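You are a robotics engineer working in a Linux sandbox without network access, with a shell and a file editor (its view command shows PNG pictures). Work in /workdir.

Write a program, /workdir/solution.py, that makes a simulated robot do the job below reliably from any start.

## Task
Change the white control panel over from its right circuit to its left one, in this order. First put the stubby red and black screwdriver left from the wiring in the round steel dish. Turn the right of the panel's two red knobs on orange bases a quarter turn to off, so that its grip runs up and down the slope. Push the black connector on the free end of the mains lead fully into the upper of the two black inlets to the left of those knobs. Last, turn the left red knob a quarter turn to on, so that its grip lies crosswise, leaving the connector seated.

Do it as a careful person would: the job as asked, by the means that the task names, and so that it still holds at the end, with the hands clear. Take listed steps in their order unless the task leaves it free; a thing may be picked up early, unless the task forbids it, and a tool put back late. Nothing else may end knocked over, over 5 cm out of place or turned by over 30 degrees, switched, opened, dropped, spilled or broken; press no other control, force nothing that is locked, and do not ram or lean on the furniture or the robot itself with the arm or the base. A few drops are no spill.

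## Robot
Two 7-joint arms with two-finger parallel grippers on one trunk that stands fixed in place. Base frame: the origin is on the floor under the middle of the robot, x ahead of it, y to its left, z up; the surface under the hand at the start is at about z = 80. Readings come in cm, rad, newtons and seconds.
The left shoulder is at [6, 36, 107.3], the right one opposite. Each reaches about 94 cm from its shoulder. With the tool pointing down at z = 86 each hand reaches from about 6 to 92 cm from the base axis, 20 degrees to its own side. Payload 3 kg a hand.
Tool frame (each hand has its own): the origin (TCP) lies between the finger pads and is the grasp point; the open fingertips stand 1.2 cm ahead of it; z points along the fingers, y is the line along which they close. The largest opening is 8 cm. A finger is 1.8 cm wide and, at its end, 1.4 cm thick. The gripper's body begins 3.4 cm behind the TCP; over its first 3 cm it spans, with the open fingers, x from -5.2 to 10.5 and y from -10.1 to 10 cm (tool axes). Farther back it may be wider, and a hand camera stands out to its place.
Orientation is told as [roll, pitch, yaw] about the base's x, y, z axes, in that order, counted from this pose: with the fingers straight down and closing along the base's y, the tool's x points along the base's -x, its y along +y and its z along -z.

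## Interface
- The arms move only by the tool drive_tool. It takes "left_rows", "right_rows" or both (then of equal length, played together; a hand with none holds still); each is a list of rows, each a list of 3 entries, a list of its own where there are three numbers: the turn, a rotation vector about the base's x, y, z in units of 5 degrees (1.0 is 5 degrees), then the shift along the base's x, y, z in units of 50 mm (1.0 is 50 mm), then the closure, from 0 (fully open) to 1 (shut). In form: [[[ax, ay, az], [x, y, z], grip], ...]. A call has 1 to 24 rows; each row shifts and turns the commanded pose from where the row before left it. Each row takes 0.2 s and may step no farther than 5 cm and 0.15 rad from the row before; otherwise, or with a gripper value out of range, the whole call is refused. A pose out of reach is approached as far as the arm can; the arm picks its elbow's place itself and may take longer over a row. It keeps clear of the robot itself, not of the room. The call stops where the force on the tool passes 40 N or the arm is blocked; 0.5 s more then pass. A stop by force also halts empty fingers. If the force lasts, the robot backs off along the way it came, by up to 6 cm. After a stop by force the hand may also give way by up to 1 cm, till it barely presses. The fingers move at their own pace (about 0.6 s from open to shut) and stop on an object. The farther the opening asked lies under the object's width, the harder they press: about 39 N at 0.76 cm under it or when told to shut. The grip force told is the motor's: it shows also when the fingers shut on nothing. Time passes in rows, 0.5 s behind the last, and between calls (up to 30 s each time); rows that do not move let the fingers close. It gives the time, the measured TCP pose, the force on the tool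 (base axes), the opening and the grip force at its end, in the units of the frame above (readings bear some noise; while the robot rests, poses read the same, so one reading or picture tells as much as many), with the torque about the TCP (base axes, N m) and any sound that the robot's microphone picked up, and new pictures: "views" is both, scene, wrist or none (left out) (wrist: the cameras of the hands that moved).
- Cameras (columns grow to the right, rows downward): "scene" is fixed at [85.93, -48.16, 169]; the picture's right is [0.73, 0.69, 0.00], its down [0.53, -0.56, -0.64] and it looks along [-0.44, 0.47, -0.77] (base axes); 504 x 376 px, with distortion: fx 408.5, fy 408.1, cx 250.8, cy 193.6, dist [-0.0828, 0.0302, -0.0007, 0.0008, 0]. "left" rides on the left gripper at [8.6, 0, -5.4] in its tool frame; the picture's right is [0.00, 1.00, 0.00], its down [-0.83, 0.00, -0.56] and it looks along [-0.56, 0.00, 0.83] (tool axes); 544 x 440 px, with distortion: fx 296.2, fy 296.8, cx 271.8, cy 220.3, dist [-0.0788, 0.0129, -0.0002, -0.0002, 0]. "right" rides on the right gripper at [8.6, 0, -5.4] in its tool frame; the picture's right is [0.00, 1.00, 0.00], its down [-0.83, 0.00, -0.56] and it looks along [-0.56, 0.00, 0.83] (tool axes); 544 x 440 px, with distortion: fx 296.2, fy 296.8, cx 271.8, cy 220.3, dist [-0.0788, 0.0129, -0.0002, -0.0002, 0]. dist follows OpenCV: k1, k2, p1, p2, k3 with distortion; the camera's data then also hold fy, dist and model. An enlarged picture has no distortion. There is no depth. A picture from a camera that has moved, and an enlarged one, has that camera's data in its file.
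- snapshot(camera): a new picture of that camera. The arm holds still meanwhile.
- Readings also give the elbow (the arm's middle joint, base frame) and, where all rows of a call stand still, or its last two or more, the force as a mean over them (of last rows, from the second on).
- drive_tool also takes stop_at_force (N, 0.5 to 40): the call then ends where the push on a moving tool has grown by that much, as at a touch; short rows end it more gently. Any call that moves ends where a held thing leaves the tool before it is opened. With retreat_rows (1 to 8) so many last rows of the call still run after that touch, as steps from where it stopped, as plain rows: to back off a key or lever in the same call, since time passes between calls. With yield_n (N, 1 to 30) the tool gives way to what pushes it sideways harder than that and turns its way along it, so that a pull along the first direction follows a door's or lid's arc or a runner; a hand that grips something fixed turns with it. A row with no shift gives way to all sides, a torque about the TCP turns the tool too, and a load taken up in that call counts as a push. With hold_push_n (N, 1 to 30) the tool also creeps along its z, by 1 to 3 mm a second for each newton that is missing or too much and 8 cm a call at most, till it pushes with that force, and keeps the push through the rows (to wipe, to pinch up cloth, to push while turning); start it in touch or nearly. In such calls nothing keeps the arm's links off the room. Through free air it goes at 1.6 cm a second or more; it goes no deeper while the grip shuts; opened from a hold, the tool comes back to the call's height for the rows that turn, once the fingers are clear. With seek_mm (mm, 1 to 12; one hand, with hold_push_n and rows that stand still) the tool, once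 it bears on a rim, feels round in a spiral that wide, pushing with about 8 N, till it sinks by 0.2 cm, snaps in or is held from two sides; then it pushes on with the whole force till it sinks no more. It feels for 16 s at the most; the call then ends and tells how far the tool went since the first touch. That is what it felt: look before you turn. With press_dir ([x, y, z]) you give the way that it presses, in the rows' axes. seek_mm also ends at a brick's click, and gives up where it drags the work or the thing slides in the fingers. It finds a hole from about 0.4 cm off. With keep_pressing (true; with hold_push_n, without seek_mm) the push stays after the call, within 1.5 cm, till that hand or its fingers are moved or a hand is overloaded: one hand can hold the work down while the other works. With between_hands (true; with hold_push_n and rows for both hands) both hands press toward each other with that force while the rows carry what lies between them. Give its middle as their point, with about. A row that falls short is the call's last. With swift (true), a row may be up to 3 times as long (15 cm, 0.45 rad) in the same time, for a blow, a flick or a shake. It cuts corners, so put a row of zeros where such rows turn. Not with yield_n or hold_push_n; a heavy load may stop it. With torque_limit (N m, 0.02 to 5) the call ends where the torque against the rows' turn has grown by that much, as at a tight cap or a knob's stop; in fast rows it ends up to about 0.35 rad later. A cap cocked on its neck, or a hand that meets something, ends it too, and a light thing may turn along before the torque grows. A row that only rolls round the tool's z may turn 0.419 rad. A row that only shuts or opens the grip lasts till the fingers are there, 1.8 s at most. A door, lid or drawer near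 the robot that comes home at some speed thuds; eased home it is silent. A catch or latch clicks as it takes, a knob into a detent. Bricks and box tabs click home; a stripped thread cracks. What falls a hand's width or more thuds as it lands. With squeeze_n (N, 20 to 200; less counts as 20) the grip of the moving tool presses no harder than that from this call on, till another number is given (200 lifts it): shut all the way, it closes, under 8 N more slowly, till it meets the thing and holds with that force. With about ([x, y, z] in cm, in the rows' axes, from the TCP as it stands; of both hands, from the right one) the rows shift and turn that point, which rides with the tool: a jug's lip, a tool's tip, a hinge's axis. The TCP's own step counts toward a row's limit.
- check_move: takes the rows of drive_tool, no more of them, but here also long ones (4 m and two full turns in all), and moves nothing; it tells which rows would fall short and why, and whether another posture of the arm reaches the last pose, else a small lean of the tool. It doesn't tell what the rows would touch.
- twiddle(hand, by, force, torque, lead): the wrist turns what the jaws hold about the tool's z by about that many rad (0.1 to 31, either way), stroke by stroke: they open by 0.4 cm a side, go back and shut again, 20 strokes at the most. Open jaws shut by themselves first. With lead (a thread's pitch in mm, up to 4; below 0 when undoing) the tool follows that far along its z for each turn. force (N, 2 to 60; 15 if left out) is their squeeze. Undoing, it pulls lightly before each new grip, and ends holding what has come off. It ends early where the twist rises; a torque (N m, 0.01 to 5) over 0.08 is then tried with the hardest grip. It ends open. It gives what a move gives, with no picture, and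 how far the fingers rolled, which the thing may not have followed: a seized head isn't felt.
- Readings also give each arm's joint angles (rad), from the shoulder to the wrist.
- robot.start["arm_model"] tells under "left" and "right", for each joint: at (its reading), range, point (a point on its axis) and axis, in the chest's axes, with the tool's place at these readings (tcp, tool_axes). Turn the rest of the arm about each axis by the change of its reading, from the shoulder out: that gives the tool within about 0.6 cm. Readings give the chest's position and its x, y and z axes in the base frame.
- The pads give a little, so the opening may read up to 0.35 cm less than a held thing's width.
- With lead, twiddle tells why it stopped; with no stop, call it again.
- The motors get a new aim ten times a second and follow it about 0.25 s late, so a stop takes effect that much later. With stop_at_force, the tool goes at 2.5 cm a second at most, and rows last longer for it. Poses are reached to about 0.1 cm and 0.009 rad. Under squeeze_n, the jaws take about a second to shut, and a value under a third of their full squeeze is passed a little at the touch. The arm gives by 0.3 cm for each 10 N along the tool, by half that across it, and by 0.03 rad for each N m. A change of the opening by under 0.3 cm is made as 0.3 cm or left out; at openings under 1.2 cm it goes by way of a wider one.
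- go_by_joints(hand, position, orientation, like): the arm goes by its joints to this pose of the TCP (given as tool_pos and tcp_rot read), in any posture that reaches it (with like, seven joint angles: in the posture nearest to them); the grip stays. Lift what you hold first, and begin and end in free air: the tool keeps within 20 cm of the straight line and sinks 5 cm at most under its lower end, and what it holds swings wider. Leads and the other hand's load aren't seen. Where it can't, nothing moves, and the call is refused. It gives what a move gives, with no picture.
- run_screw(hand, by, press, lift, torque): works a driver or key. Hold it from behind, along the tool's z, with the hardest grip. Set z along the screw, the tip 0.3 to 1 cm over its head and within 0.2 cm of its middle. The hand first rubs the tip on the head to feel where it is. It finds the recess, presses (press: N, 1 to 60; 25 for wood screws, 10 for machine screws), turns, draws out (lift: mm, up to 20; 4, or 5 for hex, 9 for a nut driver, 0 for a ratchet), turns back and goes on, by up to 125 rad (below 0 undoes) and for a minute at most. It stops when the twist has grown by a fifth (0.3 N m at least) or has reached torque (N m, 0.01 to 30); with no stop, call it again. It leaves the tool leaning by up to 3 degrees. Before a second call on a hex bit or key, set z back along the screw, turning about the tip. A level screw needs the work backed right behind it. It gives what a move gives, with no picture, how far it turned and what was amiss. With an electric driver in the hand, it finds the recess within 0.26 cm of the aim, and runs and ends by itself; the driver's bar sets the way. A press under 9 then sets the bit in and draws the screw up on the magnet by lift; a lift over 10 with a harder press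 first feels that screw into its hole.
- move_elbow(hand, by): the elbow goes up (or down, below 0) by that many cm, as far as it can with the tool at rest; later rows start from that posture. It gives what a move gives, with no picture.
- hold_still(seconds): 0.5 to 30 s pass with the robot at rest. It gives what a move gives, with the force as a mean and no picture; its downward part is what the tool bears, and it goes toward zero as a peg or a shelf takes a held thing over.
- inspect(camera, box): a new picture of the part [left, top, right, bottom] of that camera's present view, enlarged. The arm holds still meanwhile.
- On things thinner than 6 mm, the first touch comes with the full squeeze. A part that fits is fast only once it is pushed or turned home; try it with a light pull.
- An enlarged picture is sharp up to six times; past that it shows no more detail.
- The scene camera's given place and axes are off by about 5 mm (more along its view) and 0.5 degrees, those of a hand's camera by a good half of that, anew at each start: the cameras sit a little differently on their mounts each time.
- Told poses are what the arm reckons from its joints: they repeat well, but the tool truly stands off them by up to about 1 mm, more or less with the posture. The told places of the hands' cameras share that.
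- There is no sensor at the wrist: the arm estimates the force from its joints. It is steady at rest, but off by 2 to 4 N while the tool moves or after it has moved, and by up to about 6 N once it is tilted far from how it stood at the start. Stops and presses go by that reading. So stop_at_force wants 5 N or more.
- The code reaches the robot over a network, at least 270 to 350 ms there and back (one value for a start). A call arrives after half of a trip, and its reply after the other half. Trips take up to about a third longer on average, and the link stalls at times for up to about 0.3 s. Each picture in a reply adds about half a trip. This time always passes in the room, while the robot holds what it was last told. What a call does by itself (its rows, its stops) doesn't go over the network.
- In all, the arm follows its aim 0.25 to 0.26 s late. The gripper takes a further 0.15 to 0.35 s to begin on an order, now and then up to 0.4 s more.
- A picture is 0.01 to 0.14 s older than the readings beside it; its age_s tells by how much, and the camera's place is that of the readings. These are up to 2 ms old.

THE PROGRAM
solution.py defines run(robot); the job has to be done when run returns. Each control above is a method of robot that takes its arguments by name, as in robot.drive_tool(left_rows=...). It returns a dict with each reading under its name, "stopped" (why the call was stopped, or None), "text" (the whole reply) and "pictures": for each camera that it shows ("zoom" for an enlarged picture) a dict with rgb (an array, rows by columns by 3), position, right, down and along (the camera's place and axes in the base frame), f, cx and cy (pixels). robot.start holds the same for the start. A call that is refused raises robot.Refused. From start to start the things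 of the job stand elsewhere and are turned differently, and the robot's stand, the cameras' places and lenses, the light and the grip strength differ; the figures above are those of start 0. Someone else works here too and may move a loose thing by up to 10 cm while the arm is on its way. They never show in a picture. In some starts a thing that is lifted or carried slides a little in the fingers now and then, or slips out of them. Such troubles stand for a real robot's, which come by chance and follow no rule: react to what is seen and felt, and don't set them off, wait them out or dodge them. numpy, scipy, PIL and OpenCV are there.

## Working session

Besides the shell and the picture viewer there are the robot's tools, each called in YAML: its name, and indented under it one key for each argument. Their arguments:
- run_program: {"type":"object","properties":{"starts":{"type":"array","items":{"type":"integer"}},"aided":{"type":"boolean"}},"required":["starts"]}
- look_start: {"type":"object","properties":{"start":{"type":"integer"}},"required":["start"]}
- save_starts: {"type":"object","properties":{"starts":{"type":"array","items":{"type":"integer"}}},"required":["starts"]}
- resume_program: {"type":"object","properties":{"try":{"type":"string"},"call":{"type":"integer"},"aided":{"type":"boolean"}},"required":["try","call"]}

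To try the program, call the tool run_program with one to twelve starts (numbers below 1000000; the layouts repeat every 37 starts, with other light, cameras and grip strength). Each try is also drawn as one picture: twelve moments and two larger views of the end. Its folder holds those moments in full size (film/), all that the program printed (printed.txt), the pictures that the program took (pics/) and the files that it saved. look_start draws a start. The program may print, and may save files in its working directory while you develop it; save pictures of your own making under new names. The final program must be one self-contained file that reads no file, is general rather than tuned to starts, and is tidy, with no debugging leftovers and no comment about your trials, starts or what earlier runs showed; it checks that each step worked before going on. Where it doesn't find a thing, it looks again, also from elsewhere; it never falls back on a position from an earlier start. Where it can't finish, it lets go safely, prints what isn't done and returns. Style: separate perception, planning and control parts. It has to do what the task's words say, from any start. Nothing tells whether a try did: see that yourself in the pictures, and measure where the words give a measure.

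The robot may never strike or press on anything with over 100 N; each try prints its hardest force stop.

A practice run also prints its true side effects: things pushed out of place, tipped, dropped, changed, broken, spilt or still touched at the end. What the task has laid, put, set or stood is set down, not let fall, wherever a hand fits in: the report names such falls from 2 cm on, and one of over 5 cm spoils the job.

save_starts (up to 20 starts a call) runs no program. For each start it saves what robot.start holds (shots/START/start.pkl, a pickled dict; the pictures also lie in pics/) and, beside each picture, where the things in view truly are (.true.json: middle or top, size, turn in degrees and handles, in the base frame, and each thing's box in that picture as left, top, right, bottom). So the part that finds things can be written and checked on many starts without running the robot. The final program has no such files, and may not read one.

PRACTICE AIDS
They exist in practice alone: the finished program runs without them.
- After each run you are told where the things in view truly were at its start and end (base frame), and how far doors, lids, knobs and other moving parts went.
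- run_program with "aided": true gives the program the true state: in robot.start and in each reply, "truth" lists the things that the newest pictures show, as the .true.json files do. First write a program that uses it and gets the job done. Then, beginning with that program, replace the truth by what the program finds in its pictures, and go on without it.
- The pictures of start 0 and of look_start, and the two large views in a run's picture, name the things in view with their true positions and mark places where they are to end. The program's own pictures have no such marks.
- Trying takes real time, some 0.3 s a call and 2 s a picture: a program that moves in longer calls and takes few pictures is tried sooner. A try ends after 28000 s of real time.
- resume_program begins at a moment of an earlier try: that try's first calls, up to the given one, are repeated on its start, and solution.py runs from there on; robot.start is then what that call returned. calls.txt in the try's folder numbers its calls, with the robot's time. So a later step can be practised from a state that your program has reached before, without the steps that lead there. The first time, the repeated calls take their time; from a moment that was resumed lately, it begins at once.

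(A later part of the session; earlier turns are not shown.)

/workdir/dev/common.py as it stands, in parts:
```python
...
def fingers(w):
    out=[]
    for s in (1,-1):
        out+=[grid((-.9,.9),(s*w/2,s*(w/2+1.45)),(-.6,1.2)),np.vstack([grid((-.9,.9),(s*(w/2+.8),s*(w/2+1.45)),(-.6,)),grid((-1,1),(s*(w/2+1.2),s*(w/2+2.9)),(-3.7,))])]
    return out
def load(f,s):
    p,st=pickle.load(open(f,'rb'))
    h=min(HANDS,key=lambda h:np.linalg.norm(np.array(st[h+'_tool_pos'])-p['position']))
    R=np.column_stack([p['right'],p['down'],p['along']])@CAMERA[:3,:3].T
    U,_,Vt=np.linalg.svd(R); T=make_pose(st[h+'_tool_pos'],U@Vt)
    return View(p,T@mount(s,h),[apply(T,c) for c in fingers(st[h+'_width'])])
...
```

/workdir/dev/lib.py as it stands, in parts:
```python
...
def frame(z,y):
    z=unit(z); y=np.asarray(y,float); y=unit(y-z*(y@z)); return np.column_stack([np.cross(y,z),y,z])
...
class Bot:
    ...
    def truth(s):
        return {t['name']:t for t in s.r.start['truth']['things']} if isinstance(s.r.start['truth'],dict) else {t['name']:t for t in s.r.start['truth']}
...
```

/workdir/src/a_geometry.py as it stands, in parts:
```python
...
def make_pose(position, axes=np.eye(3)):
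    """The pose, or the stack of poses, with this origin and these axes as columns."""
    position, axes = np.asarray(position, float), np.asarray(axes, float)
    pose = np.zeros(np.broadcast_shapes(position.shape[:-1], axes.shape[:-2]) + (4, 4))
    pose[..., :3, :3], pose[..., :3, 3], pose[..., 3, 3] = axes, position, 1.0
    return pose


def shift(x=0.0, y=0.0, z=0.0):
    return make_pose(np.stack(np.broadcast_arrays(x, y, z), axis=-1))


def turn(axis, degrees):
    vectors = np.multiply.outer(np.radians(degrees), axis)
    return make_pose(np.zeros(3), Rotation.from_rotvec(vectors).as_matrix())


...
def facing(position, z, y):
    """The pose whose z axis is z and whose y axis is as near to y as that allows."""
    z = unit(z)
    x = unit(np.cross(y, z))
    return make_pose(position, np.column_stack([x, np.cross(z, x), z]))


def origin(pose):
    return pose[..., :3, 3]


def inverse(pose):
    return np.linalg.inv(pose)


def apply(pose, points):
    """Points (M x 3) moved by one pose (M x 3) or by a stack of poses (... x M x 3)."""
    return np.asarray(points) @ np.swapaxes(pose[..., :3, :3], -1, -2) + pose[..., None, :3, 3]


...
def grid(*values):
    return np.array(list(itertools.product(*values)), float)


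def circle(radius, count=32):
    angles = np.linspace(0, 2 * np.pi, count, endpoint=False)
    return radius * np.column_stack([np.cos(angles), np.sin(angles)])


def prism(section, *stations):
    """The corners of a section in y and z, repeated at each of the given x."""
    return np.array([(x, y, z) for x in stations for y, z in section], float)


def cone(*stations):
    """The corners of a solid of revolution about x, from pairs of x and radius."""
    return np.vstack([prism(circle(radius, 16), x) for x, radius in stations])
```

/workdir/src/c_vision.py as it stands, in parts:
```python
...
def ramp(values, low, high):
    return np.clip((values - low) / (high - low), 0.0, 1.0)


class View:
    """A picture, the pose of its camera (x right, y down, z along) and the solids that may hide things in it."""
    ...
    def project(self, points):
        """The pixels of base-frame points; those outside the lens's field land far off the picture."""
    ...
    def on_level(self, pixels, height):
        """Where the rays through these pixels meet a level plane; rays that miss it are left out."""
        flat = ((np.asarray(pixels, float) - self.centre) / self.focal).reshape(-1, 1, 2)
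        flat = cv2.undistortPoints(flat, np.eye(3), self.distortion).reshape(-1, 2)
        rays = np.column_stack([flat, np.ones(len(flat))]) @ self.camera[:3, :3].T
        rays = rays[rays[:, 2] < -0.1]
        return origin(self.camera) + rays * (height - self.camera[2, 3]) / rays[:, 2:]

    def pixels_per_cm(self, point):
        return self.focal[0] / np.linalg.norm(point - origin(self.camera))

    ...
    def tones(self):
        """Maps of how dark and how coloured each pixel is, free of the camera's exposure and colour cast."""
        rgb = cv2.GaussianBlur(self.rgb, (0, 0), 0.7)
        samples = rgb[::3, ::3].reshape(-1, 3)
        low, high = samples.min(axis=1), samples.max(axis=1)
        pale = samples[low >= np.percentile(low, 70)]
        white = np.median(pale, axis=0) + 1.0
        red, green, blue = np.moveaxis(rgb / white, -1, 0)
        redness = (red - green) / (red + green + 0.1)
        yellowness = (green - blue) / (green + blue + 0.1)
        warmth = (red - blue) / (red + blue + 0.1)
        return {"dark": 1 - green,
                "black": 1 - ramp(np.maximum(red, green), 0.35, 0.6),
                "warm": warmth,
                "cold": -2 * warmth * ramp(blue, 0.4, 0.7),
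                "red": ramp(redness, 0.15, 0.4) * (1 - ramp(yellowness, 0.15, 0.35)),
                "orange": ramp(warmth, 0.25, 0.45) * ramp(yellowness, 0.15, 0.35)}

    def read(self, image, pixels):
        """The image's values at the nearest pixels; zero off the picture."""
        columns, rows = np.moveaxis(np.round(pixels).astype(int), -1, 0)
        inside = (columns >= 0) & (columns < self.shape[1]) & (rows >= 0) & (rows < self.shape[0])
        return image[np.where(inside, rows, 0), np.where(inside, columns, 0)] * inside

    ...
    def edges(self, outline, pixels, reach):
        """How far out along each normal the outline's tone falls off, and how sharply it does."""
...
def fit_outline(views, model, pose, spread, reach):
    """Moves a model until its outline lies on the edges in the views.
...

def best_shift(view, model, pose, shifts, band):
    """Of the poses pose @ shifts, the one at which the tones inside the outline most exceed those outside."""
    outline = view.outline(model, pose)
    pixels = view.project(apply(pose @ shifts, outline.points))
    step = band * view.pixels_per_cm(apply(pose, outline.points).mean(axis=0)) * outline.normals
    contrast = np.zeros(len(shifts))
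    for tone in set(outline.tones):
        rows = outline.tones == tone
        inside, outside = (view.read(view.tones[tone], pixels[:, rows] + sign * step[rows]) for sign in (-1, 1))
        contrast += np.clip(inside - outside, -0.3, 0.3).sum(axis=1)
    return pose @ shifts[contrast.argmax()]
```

run_program:
  starts: [0]
  aided: true

```text
start 0: the program ran to its end; ended at 100 s after 58 calls; force stops 0; side effects: none; picture: runs/012_start0/film.png
truly, at the start (base frame, cm): stubby screwdriver middle [24.4, -9.1, 81.6], turned 99.0 degrees; steel parts dish middle [28.9, -32.8, 82.1], turned 91.0 degrees; right isolator knob middle [74.1, -22.6, 100.6], turned to 90.0 degrees (shut 0.0, open 90.0); mains lead connector middle [47.8, 24.4, 81.0], turned 0.0 degrees; upper power inlet middle [77.4, -4.9, 99.6], turned -90.0 degrees; left isolator knob middle [74.0, -14.3, 100.6], turned to 0.0 degrees (shut 0.0, open 90.0); first selector knob middle [80.0, 3.6, 105.3], turned to 0.0 degrees (shut 0.0, open 45.0); first breaker switch middle [85.2, 4.4, 109.5], turned to -0.0 degrees (shut 0.0, open 76.0); second breaker switch middle [85.2, 2.6, 109.5], turned to -0.0 degrees (shut 0.0, open 76.0); third breaker switch middle [85.2, 0.8, 109.5], turned to -0.0 degrees (shut 0.0, open 76.0); fourth breaker switch middle [85.2, -1.0, 109.5], turned to -0.0 degrees (shut 0.0, open 76.0); second selector knob middle [80.0, -3.1, 105.3], turned to 0.0 degrees (shut 0.0, open 45.0); fifth breaker switch middle [85.2, -2.8, 109.5], turned to -0.0 degrees (shut 0.0, open 76.0); sixth breaker switch middle [85.2, -4.6, 109.5], turned to -0.0 degrees (shut 0.0, open 76.0); seventh breaker switch middle [85.2, -6.4, 109.5], turned to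 -0.0 degrees (shut 0.0, open 76.0); fifth selector knob middle [80.0, -23.2, 105.3], turned to 0.0 degrees (shut 0.0, open 45.0)
truly, at the end (base frame, cm): stubby screwdriver middle [24.4, -9.1, 81.6], turned 99.0 degrees; steel parts dish middle [28.9, -32.8, 82.1], turned 91.0 degrees; right isolator knob middle [74.1, -22.6, 100.6], turned to 90.0 degrees (shut 0.0, open 90.0); mains lead connector middle [47.8, 24.4, 81.0], turned 0.0 degrees; upper power inlet middle [77.4, -4.9, 99.6], turned -90.0 degrees; left isolator knob middle [74.0, -14.3, 100.6], turned to 0.1 degrees (shut 0.0, open 90.0); fourth selector knob middle [80.0, -16.5, 105.3], turned to 0.0 degrees (shut 0.0, open 45.0); third selector knob middle [80.0, -9.8, 105.3], turned to 0.0 degrees (shut 0.0, open 45.0); steel armature plate middle [68.6, -15.1, 92.0], turned -90.0 degrees; fifth selector knob middle [80.0, -23.2, 105.3], turned to 0.0 degrees (shut 0.0, open 45.0); second selector knob middle [80.0, -3.1, 105.3], turned to 0.0 degrees (shut 0.0, open 45.0); eleventh breaker switch middle [85.2, -13.6, 109.5], turned to -0.0 degrees (shut 0.0, open 76.0); twelfth breaker switch middle [85.2, -15.4, 109.5], turned to -0.0 degrees (shut 0.0, open 76.0); tenth breaker switch middle [85.2, -11.8, 109.5], turned to -0.0 degrees (shut 0.0, open 76.0); earth leakage switch middle [85.2, -17.5, 109.5], turned to -0.0 degrees (shut 0.0, open 76.0); ninth breaker switch middle [85.2, -10.0, 109.5], turned to -0.0 degrees (shut 0.0, open 76.0)
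truly, parts that move: right isolator knob turns from 0 (shut) to 90 (open) degrees: 90 at the start, 90 to 90 on the way, 90 at the end; left isolator knob turns from 0 (shut) to 90 (open) degrees: 0 at the start, 0 to 0.2 on the way, 0.1 at the end; first selector knob turns from 0 (shut) to 45 (open) degrees: 0 at the start, 0 to 0 on the way, 0 at the end; first breaker switch turns from 0 (shut) to 76 (open) degrees: -0 at the start, -0 to -0 on the way, -0 at the end; second breaker switch turns from 0 (shut) to 76 (open) degrees: -0 at the start, -0 to -0 on the way, -0 at the end; third breaker switch turns from 0 (shut) to 76 (open) degrees: -0 at the start, -0 to -0 on the way, -0 at the end; fourth breaker switch turns from 0 (shut) to 76 (open) degrees: -0 at the start, -0 to -0 on the way, -0 at the end; second selector knob turns from 0 (shut) to 45 (open) degrees: 0 at the start, 0 to 0 on the way, 0 at the end
 -3.24 y -0.02 z -0.01 F [-3.3 -3.4  0.4] w 2.29 
shut x -3.19 y -0.03 z -0.03 F [-3.6 -2.2  2.1] w 1.85 
STOP stopped in row 8 (right hand): the force on the tool changed by as much as was asked; the commanded pose now lies on the row's line, as far along as the tool got
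try 2.3 0.00 0.00 x -4.15 y 0.04 z 0.01 F [-2.6 -1.6  0.2] w 2.34 stop
STOP stopped in row 8 (right hand): the force on the tool changed by as much as was asked; the commanded pose now lies on the row's line, as far along as the tool got
try 2.3 0.15 0.00 x -4.19 y 0.16 z -0.03 F [-0.7 -1.   0.8] w 2.34 stop
STOP stopped in row 7 (right hand): the force on the tool changed by as much as was asked; the commanded pose now lies on the row's line, as far along as the tool got
try 2.3 -0.15 0.00 x -4.17 y -0.18 z 0.02 F [-1.1 -1.3 -0.4] w 2.34 stop
STOP stopped in row 7 (right hand): the force on the tool changed by as much as was asked; the commanded pose now lies on the row's line, as far along as the tool got
try 2.3 0.00 0.30 x -4.14 y -0.04 z 0.39 F [-2.1 -2.1  0.2] w 2.34 stop
STOP stopped in row 7 (right hand): the force on the tool changed by as much as was asked; the commanded pose now lies on the row's line, as far along as the tool got
try 2.3 0.00 -0.30 x -4.15 y 0.05 z -0.34 F [-2.  -2.   0.8] w 2.34 stop
STOP stopped in row 11 (right hand): the force on the tool changed by as much as was asked; the commanded pose now lies on the row's line, as far along as the tool got
try 2.0 0.15 0.00 x -3.21 y 0.05 z -0.04 F [-0.7 -2.1  1.5] w 2.05 stop
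STOP stopped in row 12 (right hand): the force on the tool changed by as much as was asked; the commanded pose now lies on the row's line, as far along as the tool got
try 2.0 -0.15 0.00 x -3.14 y -0.10 z -0.01 F [-0.9  0.1  1. ] w 2.05 stop
STOP stopped in row 7 (right hand): the force on the tool changed by as much as was asked; the commanded pose now lies on the row's line, as far along as the tool got
try 2.0 0.30 0.00 x -4.19 y 0.28 z -0.01 F [-0.5 -1.5 -1. ] w 2.03 stop
STOP stopped in row 8 (right hand): the force on the tool changed by as much as was asked; the commanded pose now lies on the row's line, as far along as the tool got
try 2.0 0.00 0.40 x -4.15 y 0.00 z 0.45 F [-2.9 -1.1 -1.1] w 2.03 stop
STOP stopped in row 6 (right hand): the force on the tool changed by as much as was asked; the commanded pose now lies on the row's line, as far along as the tool got
try 2.7 0.00 0.00 x -4.19 y 0.03 z -0.03 F [-2.1 -1.8  0.1] w 2.73 stop
```

```bash
cd /workdir; grep -v '^STOP' runs/012_start0/printed.txt
```

```text
ik [ 0.53 -0.24 -0.12  2.25 -0.68  0.5  -2.24] 0.0
right joints [60.13, -14.28, 119.97] [0.487, -0.241, -0.084, 2.253, -0.66, 0.492, -2.253] None 4.0
in x -4.25 y -0.08 z 0.09 F [-2.5 -1.8 -0.3] w 2.26 
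shut x -4.29 y -0.04 z 0.04 F [-3.2  0.4 -1.5] w 1.09 
in x -4.18 y 0.07 z 0.07 F [-2.8 -1.1 -0.2] w 2.29 stop
shut x -4.18 y -0.01 z 0.07 F [-3.9 -2.8 -0.8] w 1.14 
in x -3.71 y -0.04 z 0.03 F [-1.2 -0.5 -0.4] w 2.24 
shut x -3.72 y -0.03 z 0.04 F [-1.3 -1.   0. ] w 1.35 
in x -3.69 y -0.03 z 0.03 F [-6.1 -3.4 -1. ] w 2.29 
shut x -3.65 y -0.03 z 0.07 F [-4.4 -3.5 -0.6] w 1.43 
in x -3.24 y -0.02 z -0.01 F [-3.3 -3.4  0.4] w 2.29 
shut x -3.19 y -0.03 z -0.03 F [-3.6 -2.2  2.1] w 1.85 
try 2.3 0.00 0.00 x -4.15 y 0.04 z 0.01 F [-2.6 -1.6  0.2] w 2.34 stop
try 2.3 0.15 0.00 x -4.19 y 0.16 z -0.03 F [-0.7 -1.   0.8] w 2.34 stop
try 2.3 -0.15 0.00 x -4.17 y -0.18 z 0.02 F [-1.1 -1.3 -0.4] w 2.34 stop
try 2.3 0.00 0.30 x -4.14 y -0.04 z 0.39 F [-2.1 -2.1  0.2] w 2.34 stop
try 2.3 0.00 -0.30 x -4.15 y 0.05 z -0.34 F [-2.  -2.   0.8] w 2.34 stop
try 2.0 0.15 0.00 x -3.21 y 0.05 z -0.04 F [-0.7 -2.1  1.5] w 2.05 stop
try 2.0 -0.15 0.00 x -3.14 y -0.10 z -0.01 F [-0.9  0.1  1. ] w 2.05 stop
try 2.0 0.30 0.00 x -4.19 y 0.28 z -0.01 F [-0.5 -1.5 -1. ] w 2.03 stop
try 2.0 0.00 0.40 x -4.15 y 0.00 z 0.45 F [-2.9 -1.1 -1.1] w 2.03 stop
try 2.7 0.00 0.00 x -4.19 y 0.03 z -0.03 F [-2.1 -1.8  0.1] w 2.73 stop
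```

```bash
cd /workdir; cat > src/b_models.py <<'EOF'
# ---------------------------------------------------------------------------------------------------------------
# Models. A model maps a tone to the convex solids (given by their corners) that show it. Marks are groups of
# points at which a tone is expected; they serve for the first, rough search.
# ---------------------------------------------------------------------------------------------------------------

TABLE = 80.0
FULL_OPENING = 8.0
CAMERA = facing((8.6, 0, -5.4), z=(-0.563, 0, 0.8264), y=(-0.8264, 0, -0.563))


def mirrored(*corners):
    """A section that is symmetric about both of its axes, from its corners in one quadrant."""
    return np.array([(a * y, b * z) for y, z in corners for a in (1, -1) for b in (1, -1)])


def both_fingers(solids, opening):
    """Solids of one finger, with y counted from its pad's face, placed on both sides of the tool frame."""
    return [(corners + (0, opening / 2, 0)) * (1, side, 1) for corners in solids for side in (1, -1)]


def pad_model(opening):
    """The black finger pads as the hand's own camera sees them, in that camera's frame."""
    profile = ((0.9, -0.6), (0.9, 0.87), (0.44, 1.2))
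    near_side = np.array([(x, y, z) for x, z in profile for y in (0, 0.9)])
    face = np.array([(sign * x, 0, z) for x, z in profile for sign in (1, -1)])
    heel = grid((-0.9, 0.9), (0, 0.83), (-0.6,))
    return {"dark": [apply(inverse(CAMERA), solid) for solid in both_fingers([near_side, face, heel], opening)]}


def finger_solids(opening):
    tip = grid((-0.9, 0.9), (0, 1.45), (-0.6, 1.1))
    shank = np.vstack([grid((-0.9, 0.9), (0.8, 1.5), (-0.6,)), grid((-1.1, 1.1), (1.0, 3.0), (-3.7, -2.4))])
    return both_fingers([tip, shank], opening)


HAND_SOLIDS = [grid((-2.1, 2.1), (-10.1, 10.1), (-10.7, -3.7)), grid((-5.2, -2), (-1.6, 1.6), (-8.4, -4.8)),
               grid((2, 11), (-1.3, 1.3), (-9.4, -5.1)), grid((-4.4, 4.4), (-4.4, 4.4), (-25, -10.7))]

# The panel's frame is level, with x away from the operator and its origin in the mouth of the upper inlet.
# The frames on its face have x into the panel, y to the left and z up the slope.
FACE = turn(Y, 46)
MOUTH_HEIGHT = TABLE + 20.35
KNOBS = {"left": FACE @ shift(0, -9.37, -1.77), "right": FACE @ shift(0, -17.63, -1.77)}
KNOB_OFF, KNOB_ON = 0.0, 90.0
BAR_TOP = -3.3
SEAT = FACE @ shift(-1.65)
FLANGE = mirrored((2.49, 0.31), (1.38, 1.21))
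KNOB_BASE = mirrored((3.24, 3.09), (3.09, 3.24))
PANEL = {
    "dark": [apply(FACE @ shift(z=z), prism(FLANGE, 0, 0.2)) for z in (0, -4)],
    "warm": [apply(knob, solid) for knob in KNOBS.values()
             for solid in (prism(KNOB_BASE, -0.4, -1.09), prism(circle(3.2), -1.09, -2.82))],
    "red": [apply(knob, prism(circle(2.92), -2.95)) for knob in KNOBS.values()],
    "cold": [apply(FACE, prism(grid((4.75, 11.73), (-12.68, -5.71)), 0.2))],
}
PANEL_MARKS = [*(("red", apply(knob, prism(circle(1.6, 6), -2.95))) for knob in KNOBS.values()),
               *(("orange", apply(knob, prism(mirrored((2.8, 2.8)), -1.09))) for knob in KNOBS.values()),
               ("black", apply(FACE, prism(grid((-1, 1), (0, -4)), 0))),
               ("pale", apply(FACE, prism(grid((4, 6), (-2, 0)), 0.2)))]

# The screwdriver's x runs toward its tip.
SCREWDRIVER_HEIGHT = TABLE + 1.65
HANDLE = shift(-2.7)
SCREWDRIVER = {"vivid": [cone((-4.7, 0.5), (-4.45, 1.2), (-3.9, 1.72), (-2.0, 1.68), (-0.6, 1.22)),
                         cone((-0.6, 1.22), (0.1, 1.35), (0.5, 1.0))],
               "dark": [cone((3.2, 0.26), (4.3, 0.26), (4.65, 0.08))]}
SCREWDRIVER_MARKS = [("black", grid((-3.1, -2.3, -1.5), (-0.6, 0, 0.6), (1.5,))),
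                     ("red", grid((-4.35,), (-0.5, 0, 0.5), (1.2,))),
                     ("red", grid((0,), (-0.5, 0, 0.5), (1.2,))),
                     ("not black", np.vstack([grid((-3.5, -2, -0.5), (-3, 3), (0,)), grid((2,), (-1.2, 1.2), (0,))]))]

# The dish's origin is on the table under its middle.
DISH_RADIUS, DISH_DEPTH = 7.45, 4.2
RIM = np.column_stack([circle(DISH_RADIUS, 48), np.full(48, DISH_DEPTH)])
DISH = {"dark": [np.vstack([RIM, np.column_stack([circle(6.6, 48), np.zeros(48)])])]}

# The connector's x runs toward its nose and its z toward the nose's chamfered side; its origin is in its body.
BODY_WIDTH, BODY_HEIGHT, NOSE_HEIGHT, NOSE_TIP = 2.74, 1.95, 1.5, 3.25
CONNECTOR = {"dark": [
    np.vstack([prism(mirrored((1.37, 0.82), (1.22, 0.97)), -1.27, 1.4), prism(mirrored((1.22, 0.82)), -1.42, 1.55)]),
    prism([(side * y, z) for side in (1, -1) for y, z in ((1.14, -0.75), (1.14, 0.37), (0.76, 0.75))], 1.55, NOSE_TIP),
    cone((-1.42, 0.77), (-3.25, 0.48))]}
CONNECTOR_MARKS = [("not black", np.vstack([grid((-1, 1, 3), (-2.6, 2.6), (0,)), grid((-3.4,), (-1.5, 1.5), (0,))])),
                   ("not black", grid((4.6,), (-1, 0, 1), (0,))),
                   ("black", grid((-1, 0, 1), (-0.7, 0, 0.7), (0,))),
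                   ("black", grid((2, 2.7), (-0.5, 0.5), (0,))),
                   ("black", grid((-2, -2.7, -3.4), (0,), (0,)))]

EOF
python - <<'EOF'
import re
p='/workdir/src/c_vision.py'; s=open(p).read()
a=s.index("        rgb = cv2.GaussianBlur(self.rgb"); b=s.index("    def read(self")
s=s[:a]+'''        rgb = cv2.GaussianBlur(self.rgb, (0, 0), 0.7)
        samples = rgb[::3, ::3].reshape(-1, 3)
        weakest = samples.min(axis=1)
        rgb = rgb / (np.median(samples[weakest >= np.percentile(weakest, 70)], axis=0) + 1.0)
        red, green, blue = np.moveaxis(rgb, -1, 0)
        redness = (red - green) / (red + green + 0.1)
        yellowness = ramp((green - blue) / (green + blue + 0.1), 0.15, 0.35)
        warmth = (red - blue) / (red + blue + 0.1)
        black = (1 - ramp(rgb.max(axis=-1), 0.4, 0.62)) * self.clear
        return {"dark": 1 - rgb.max(axis=-1),
                "vivid": 1 - rgb.min(axis=-1),
                "warm": warmth,
                "cold": -2 * warmth * ramp(blue, 0.4, 0.7),
                "red": ramp(redness, 0.15, 0.4) * (1 - yellowness),
                "orange": ramp(warmth, 0.25, 0.45) * yellowness,
                "pale": ramp(rgb.min(axis=-1), 0.35, 0.55),
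                "black": black,
                "not black": 1 - black}

'''+s[b:]
a=s.index("def best_shift")
s=s[:a]+'''def contrast(view, model, pose, poses, band):
    """How far the tones just inside the outline exceed those just outside it (1 at most), at each of the poses.

    The outline is the one seen at pose, so the poses should be turned much like it.
    """
    outline = view.outline(model, pose, spacing=6.0)
    if not len(outline.points):
        return np.zeros(len(poses))
    pixels = view.project(apply(poses, outline.points))
    step = band * view.pixels_per_cm(apply(pose, outline.points).mean(axis=0)) * outline.normals
    total = np.zeros(len(poses))
    for tone in set(outline.tones):
        rows = outline.tones == tone
        inner, outer = pixels[:, rows] - step[rows], pixels[:, rows] + step[rows]
        excess = view.read(view.tones[tone], inner) - view.read(view.tones[tone], outer)
        total += (np.clip(excess / 0.3, -1, 1) * view.read(view.clear, inner) * view.read(view.clear, outer)).sum(axis=1)
    return total / len(outline.points)


def leaders(poses, scores, count=3):
    """The best few poses that lie well apart."""
    chosen = []
    for pose in poses[np.argsort(-scores)[:400]]:
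        if len(chosen) < count and all(np.linalg.norm(origin(pose) - origin(other)) > 3 for other in chosen):
            chosen.append(pose)
    return chosen


def scan(view, marks, anchor, headings, height, least):
    """The likeliest level poses of a thing whose anchor (a tone and a point) shows somewhere in the view."""
    tone, point = anchor
    rows, columns = np.nonzero(view.tones[tone] > 0.6)
    if not len(rows):
        return []
    spots = view.on_level(np.column_stack([columns, rows]), height + point[2])
    spots = spots[(spots[:, 0] > 12) & (spots[:, 0] < 125) & (np.abs(spots[:, 1]) < 90)]
    spots = np.unique(np.round(spots[:, :2] / 0.5), axis=0) * 0.5
    poses = shift(*spots.T, height)[:, None] @ turn(Z, headings) @ shift(-point[0], -point[1])
    poses = poses.reshape(-1, 4, 4)
    scores = np.ones(len(poses))
    for tone, points in marks:
        scores = scores * view.read(view.tones[tone], view.project(apply(poses, points))).mean(axis=1)
        poses, scores = poses[scores > least], scores[scores > least]
    return leaders(poses, scores)


def best_fit(fits, least_support, least_edges=15):
    """The pose of the best supported fit, or None where none is good enough."""
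    fits = [fit for fit in fits if fit.support >= least_support and fit.edges >= least_edges]
    return max(fits, key=lambda fit: fit.support).pose if fits else None


'''
open(p,'w').write(s)
EOF
cat > src/d_finders.py <<'EOF'
# ---------------------------------------------------------------------------------------------------------------
# Perception: the things of the job. Each function returns None where it does not see its thing.
# ---------------------------------------------------------------------------------------------------------------

ALL_HEADINGS = np.arange(0, 360, 10)


def find_mount(pictures):
    """The true pose of a hand's camera in the tool frame, from the pads of the fully open fingers."""
    views, model, level = [View(picture, np.eye(4)) for picture in pictures], pad_model(FULL_OPENING), np.eye(4)
    offsets = np.arange(-0.8, 0.81, 0.1)
    guesses = make_pose(grid(offsets, offsets, offsets[::2]))
    guess = guesses[sum(contrast(view, model, level, guesses, 0.12) for view in views).argmax()]
    pads = best_fit([fit_outline(views, model, guess, [0.3] * 6, 0.2)], 0.55)
    return None if pads is None else CAMERA @ inverse(pads)


def find_panel(view):
    anchor = ("red", origin(KNOBS["left"] @ shift(-2.95)))
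    guesses = scan(view, PANEL_MARKS, anchor, np.arange(-45, 46, 5), MOUTH_HEIGHT, 0.05)
    return best_fit([fit_outline([view], PANEL, guess, (1, 1, 0.3, 0.05, 0.05, 4), 1.0) for guess in guesses], 0.6, 60)


def refine_panel(view, panel, doubt, turn_doubt):
    spread = (doubt, doubt, doubt, 0.05, 0.05, turn_doubt)
    return best_fit([fit_outline([view], PANEL, panel, spread, doubt)], 0.6, 60)


def knob_angle(view, knob):
    """How far a knob's grip is turned clockwise from running up the slope, by the run of its edges."""
    steps = np.arange(-2.2, 2.21, 0.05)
    y, z = np.meshgrid(steps, steps, indexing="ij")
    pixels = view.project(apply(knob, np.stack([np.full(y.shape, BAR_TOP), y, z], axis=-1)))
    inside = (np.hypot(y, z) < 1.5) & (view.read(view.clear, pixels) > 0)
    patch = cv2.GaussianBlur(cv2.remap(view.rgb, pixels.astype(np.float32), None, cv2.INTER_LINEAR), (0, 0), 1.5)
    across, along = np.gradient(np.sqrt(patch.sum(axis=-1)))
    doubled = ((across + 1j * along)[inside]) ** 2
    if inside.sum() < 1500 or abs(doubled.sum()) < 0.6 * np.abs(doubled).sum():
        return None
    return (np.degrees(np.angle(doubled.sum())) / 2 + 45) % 180 - 45


def find_screwdriver(view):
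    guesses = scan(view, SCREWDRIVER_MARKS, ("red", (0, 0, 1.2)), ALL_HEADINGS, SCREWDRIVER_HEIGHT, 0.25)
    return best_fit([fit_outline([view], SCREWDRIVER, guess, (0.5, 0.5, 0.1, 0.1, 1, 8), 0.6) for guess in guesses], 0.45)


def find_dish(view):
    middle = view.on_level([view.centre], TABLE)
    if not len(middle):
        return None
    span = np.arange(-70, 71) * (view.camera[2, 3] - TABLE) / 80
    poses = make_pose(middle[0] + grid(span, span, (0,)))
    scores = contrast(view, {"dark": [RIM]}, make_pose(middle[0]), poses, 0.6)
    guesses = leaders(poses[scores > 0.25], scores[scores > 0.25])
    return best_fit([fit_outline([view], DISH, guess, (1, 1, 0.1, 0.1, 0.1, 0.1), 0.8) for guess in guesses], 0.55, 50)


def lying_ways(level):
    """The four poses in which the connector can lie at a level pose's place and heading."""
    x, y = level[:2, 3]
    return [shift(x, y, TABLE + (BODY_WIDTH if roll % 180 else BODY_HEIGHT) / 2) @ make_pose((0, 0, 0), level[:3, :3])
            @ turn(X, roll) for roll in (0, 90, 180, 270)]


def find_connector(view):
    """The connector's place and heading on the table, as a level pose."""
    guesses = scan(view, CONNECTOR_MARKS, ("black", (0, 0, 0)), ALL_HEADINGS, TABLE + 1.1, 0.6)
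    return best_fit([fit_outline([view], CONNECTOR, guess, (0.5, 0.5, 0.2, 1, 1, 8), 0.6) for guess in guesses], 0.5)

EOF
cat > dev/load.py <<'EOF'
import pickle,json,glob,sys,time
for _f in sorted(glob.glob('/workdir/src/[a-y]_*.py')): exec(open(_f).read())
np.set_printoptions(suppress=True,linewidth=170,precision=2)
def draw(view,model,pose,k=1,im=None,col=(0,255,0)):
    if im is None: im=cv2.resize(view.rgb[...,::-1].astype(np.uint8),None,fx=k,fy=k,interpolation=cv2.INTER_CUBIC)
    if pose is not None:
        o=view.outline(model,pose,2.0)
        for p in view.project(apply(pose,o.points)): cv2.circle(im,(int((p[0]+.5)*k),int((p[1]+.5)*k)),0 if k<1.5 else 1,col,-1)
    return im
def tile(ims,cols,name='viz/m.png'):
    h=max(i.shape[0] for i in ims); w=max(i.shape[1] for i in ims)
    out=np.zeros((h*((len(ims)+cols-1)//cols),w*cols,3),np.uint8)
    for k,i in enumerate(ims): out[k//cols*h:k//cols*h+i.shape[0],k%cols*w:k%cols*w+i.shape[1]]=i
    cv2.imwrite(name,out)
def mkview(p,st,mounts):
    h=min(HANDS,key=lambda h:np.linalg.norm(np.array(st[h+'_tool_pos'])-p['position']))
    A=np.column_stack([p['right'],p['down'],p['along']])
    if np.linalg.norm(np.array(st[h+'_tool_pos'])-p['position'])>12: return View(p,make_pose(p['position'],A))
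    T=make_pose(st[h+'_tool_pos'],A@CAMERA[:3,:3].T)
    return View(p,T@mounts[h],[apply(T,c) for c in finger_solids(st[h+'_width'])])
def heading(P): return np.degrees(np.arctan2(P[1,0],P[0,0]))
EOF
cat > dev/t3.py <<'EOF'
exec(open('dev/load.py').read())
for s in (0,4,8,13,16,22):
    T=pickle.load(open(f'runs/010_start{s}/truth.pkl','rb')); st=pickle.load(open(f'shots/{s}/start.pkl','rb'))
    L=lambda n:pickle.load(open(f'runs/010_start{s}/{n}.pkl','rb'))
    mounts={h:find_mount([st['pictures'][h],L('survey_'+h)[0]]) for h in HANDS}
    for n in ('survey_left','survey_right','survey_scene','sd','dish','panel0','panel1'):
        v=mkview(*L(n),mounts); line=f'{s} {n:13}'; t0=time.time()
        for name,f,key in (('sd',find_screwdriver,'stubby screwdriver'),('dish',find_dish,'steel parts dish'),('con',find_connector,'mains lead connector')):
            P=f(v)
            if P is not None: line+=f' | {name} {origin(P)[:2]-T[key]["centre"][:2]} '+(f'{(heading(P)-(T[key]["yaw"] if name=="sd" else 90)+180)%360-180:.0f}' if name!='dish' else '')
        P=find_panel(v)
        if P is not None:
            line+=f' | panel {origin(P@FACE@shift(1.05))-T["upper power inlet"]["centre"]} {heading(P):.1f} {np.array([knob_angle(v,P@k) or np.nan for k in KNOBS.values()])}'
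        print(line,'%.1fs'%(time.time()-t0))
EOF
python dev/t3.py
```

```text
0 survey_left   | sd [ 0.12 -0.11] -8 | con [-0.27 -0.17] 0 5.1s
0 survey_right  | sd [0.52 0.  ] -13 | dish [ 0.02 -0.01]  3.1s
0 survey_scene  | con [21.52 43.09] -1 | panel [0.3  0.1  0.11] 0.0 [-0.13 90.39] 13.6s
0 sd            | sd [-0.03  0.01] 1 0.9s
0 dish          | sd [-0.34 -0.3 ] 8 | dish [ 0.02 -0.03]  2.8s
0 panel0        | con [ 35.24 -26.5 ] 10 | panel [ 0.02 -0.07 -0.07] 0.4 [-1.32 91.02] 10.6s
0 panel1        | con [ 60.6  -49.41] 133 | panel [ 0.03 -0.07 -0.06] 0.4 [-0.28 91.6 ] 4.2s
4 survey_left   | sd [ 0.02 -0.06] 0 | con [ 0.01 -0.75] 1 2.8s
4 survey_right  | dish [0.1  0.03]  1.7s
4 survey_scene  | sd [ 40.18 -18.31] -169 | con [ 0.48 -1.19] -1 | panel [ 0.31 -0.8   0.15] -0.0 [-0.5  92.06] 4.6s
4 sd            2.0s
4 dish          | dish [0.06 0.07]  1.0s
4 panel0        | con [ 42.4  -50.81] 142 | panel [ 0.13 -0.03  0.07] 0.4 [-0.41 90.84] 1.6s
4 panel1        | con [ 46.65 -48.16] 49 | panel [ 0.08 -0.09 -0.02] 0.4 [ 0.04 91.11] 3.1s
8 survey_left   | sd [-0.66  1.06] -27 | con [ 0.13 -0.83] 1 0.9s
8 survey_right  | sd [2.73 3.04] -177 | dish [ 0.01 -0.04]  1.2s
8 survey_scene  | sd [38.25 17.05] -166 | con [ 5.76 30.65] -110 | panel [ 0.51 -0.67 -0.09] 0.3 [-0.69 89.52] 4.4s
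8 sd            | sd [-0.03  0.03] -2 1.1s
8 dish          | dish [-0.02 -0.06]  1.1s
8 panel0        | panel [ 0.07 -0.02 -0.05] 0.3 [-1.13 90.1 ] 1.5s
8 panel1        | con [ 34.08 -15.6 ] 11 | panel [-0.01  0.06 -0.05] 0.4 [ 0.23 90.61] 8.7s
13 survey_left   | sd [0.4  0.13] 13 | con [-0.09 -0.27] 0 0.8s
13 survey_right  | dish [ 0.07 -0.19]  1.4s
13 survey_scene  | con [ 0.77 -0.99] 2 | panel [ 1.41 -1.76 -0.04] 0.6 [ 0.43 92.4 ] 3.6s
13 sd            | sd [-0.01 -0.13] -2 2.3s
13 dish          | dish [ 0.02 -0.14]  1.0s
13 panel0        | panel [ 0.08 -0.24 -0.07] 0.1 [-1.15 90.8 ] 2.4s
13 panel1        | sd [62.29 -2.12] 96 | con [ 34.09 -16.07] 11 | panel [0.01 0.   0.  ] 0.2 [-0.24 91.49] 4.5s
16 survey_left   | sd [ 0.07 -0.09] -1 | con [ 0.11 -0.19] 0 1.2s
16 survey_right  | sd [ 0.21 -0.35] -1 | dish [ 0.23 -0.17]  2.2s
16 survey_scene  | sd [41.13 -1.76] 172 5.8s
16 sd            | sd [-0.42  0.03] -14 0.9s
16 dish          | dish [ 0.31 -0.13]  2.2s
16 panel0        | con [ 45.69 -37.91] -109 | panel [ 0.23 -0.26  0.11] -0.0 [-0.81 90.68] 2.6s
16 panel1        | con [ 38.59 -54.08] 149 | panel [ 0.24 -0.35  0.06] 0.0 [-0.51 91.05] 4.7s
22 survey_left   | sd [-0.07 -0.15] 0 | dish [-0.11 -0.31]  | con [-0.05 -0.24] -0 2.6s
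22 survey_right  1.8s
22 survey_scene  | con [-0.11 -0.22] 2 10.4s
22 sd            | sd [ 0.   -0.01] 1 1.2s
22 dish          | sd [-0.02 -0.57] -4 | dish [ 0.05 -0.04]  3.6s
22 panel0        | con [ 35.29 -26.54] 10 | panel [ 0.1  -0.12 -0.02] 0.4 [-1.05 91.63] 5.5s
22 panel1        | panel [ 0.03 -0.01 -0.09] 0.4 [-0.1  90.82] 3.2s
```

```bash
cd /workdir; cat > dev/t4.py <<'EOF'
exec(open('dev/load.py').read())
ims=[]
for s,n in ((0,'survey_right'),(4,'sd'),(8,'survey_left'),(8,'survey_right'),(13,'survey_right'),(16,'sd'),(22,'survey_right')):
    T=pickle.load(open(f'runs/010_start{s}/truth.pkl','rb')); st=pickle.load(open(f'shots/{s}/start.pkl','rb'))
    L=lambda n:pickle.load(open(f'runs/010_start{s}/{n}.pkl','rb'))
    mounts={h:find_mount([st['pictures'][h],L('survey_'+h)[0]]) for h in HANDS}
    v=mkview(*L(n),mounts); t=T['stubby screwdriver']; P=make_pose(t['centre'])@turn(Z,t['yaw'])
    print(s,n,[round(float(v.read(v.tones[t],v.project(apply(P,p))).mean()),2) for t,p in SCREWDRIVER_MARKS],fit_outline([v],SCREWDRIVER,P,(0.5, 0.5, 0.1, 0.1, 1, 8), 0.6)[1:])
    c=v.project(origin(P)); r=int(v.pixels_per_cm(origin(P))*6.5); x0,y0=int(c[0])-r,int(c[1])-r
    k=6; im=draw(v,SCREWDRIVER,P,k)[y0*k:(y0+2*r)*k,x0*k:(x0+2*r)*k]
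    ims.append(cv2.resize(im,(260,260),interpolation=cv2.INTER_AREA))
    for t in ('red','black','vivid','dark','warm'):
        ims.append(cv2.resize(np.dstack([(v.tones[t][y0:y0+2*r,x0:x0+2*r].clip(0,1)*255).astype(np.uint8)]*3),(260,260)))
tile(ims,6)
EOF
python dev/t4.py
```

```text
0 survey_right [1.0, 0.84, 0.61, 1.0] (np.float64(0.9142857142857143), 35)
4 sd [1.0, 0.59, 0.76, 0.95] (np.float64(0.9444444444444444), 54)
8 survey_left [1.0, 0.88, 0.63, 1.0] (np.float64(0.9117647058823529), 34)
8 survey_right [1.0, 0.09, 0.56, 1.0] (np.float64(0.9696969696969697), 33)
13 survey_right [1.0, 0.0, 0.48, 0.94] (np.float64(0.9142857142857143), 35)
16 sd [1.0, 0.57, 0.87, 0.99] (np.float64(0.9272727272727272), 55)
22 survey_right [0.84, 0.7, 0.17, 1.0] (np.float64(0.9142857142857143), 35)
```

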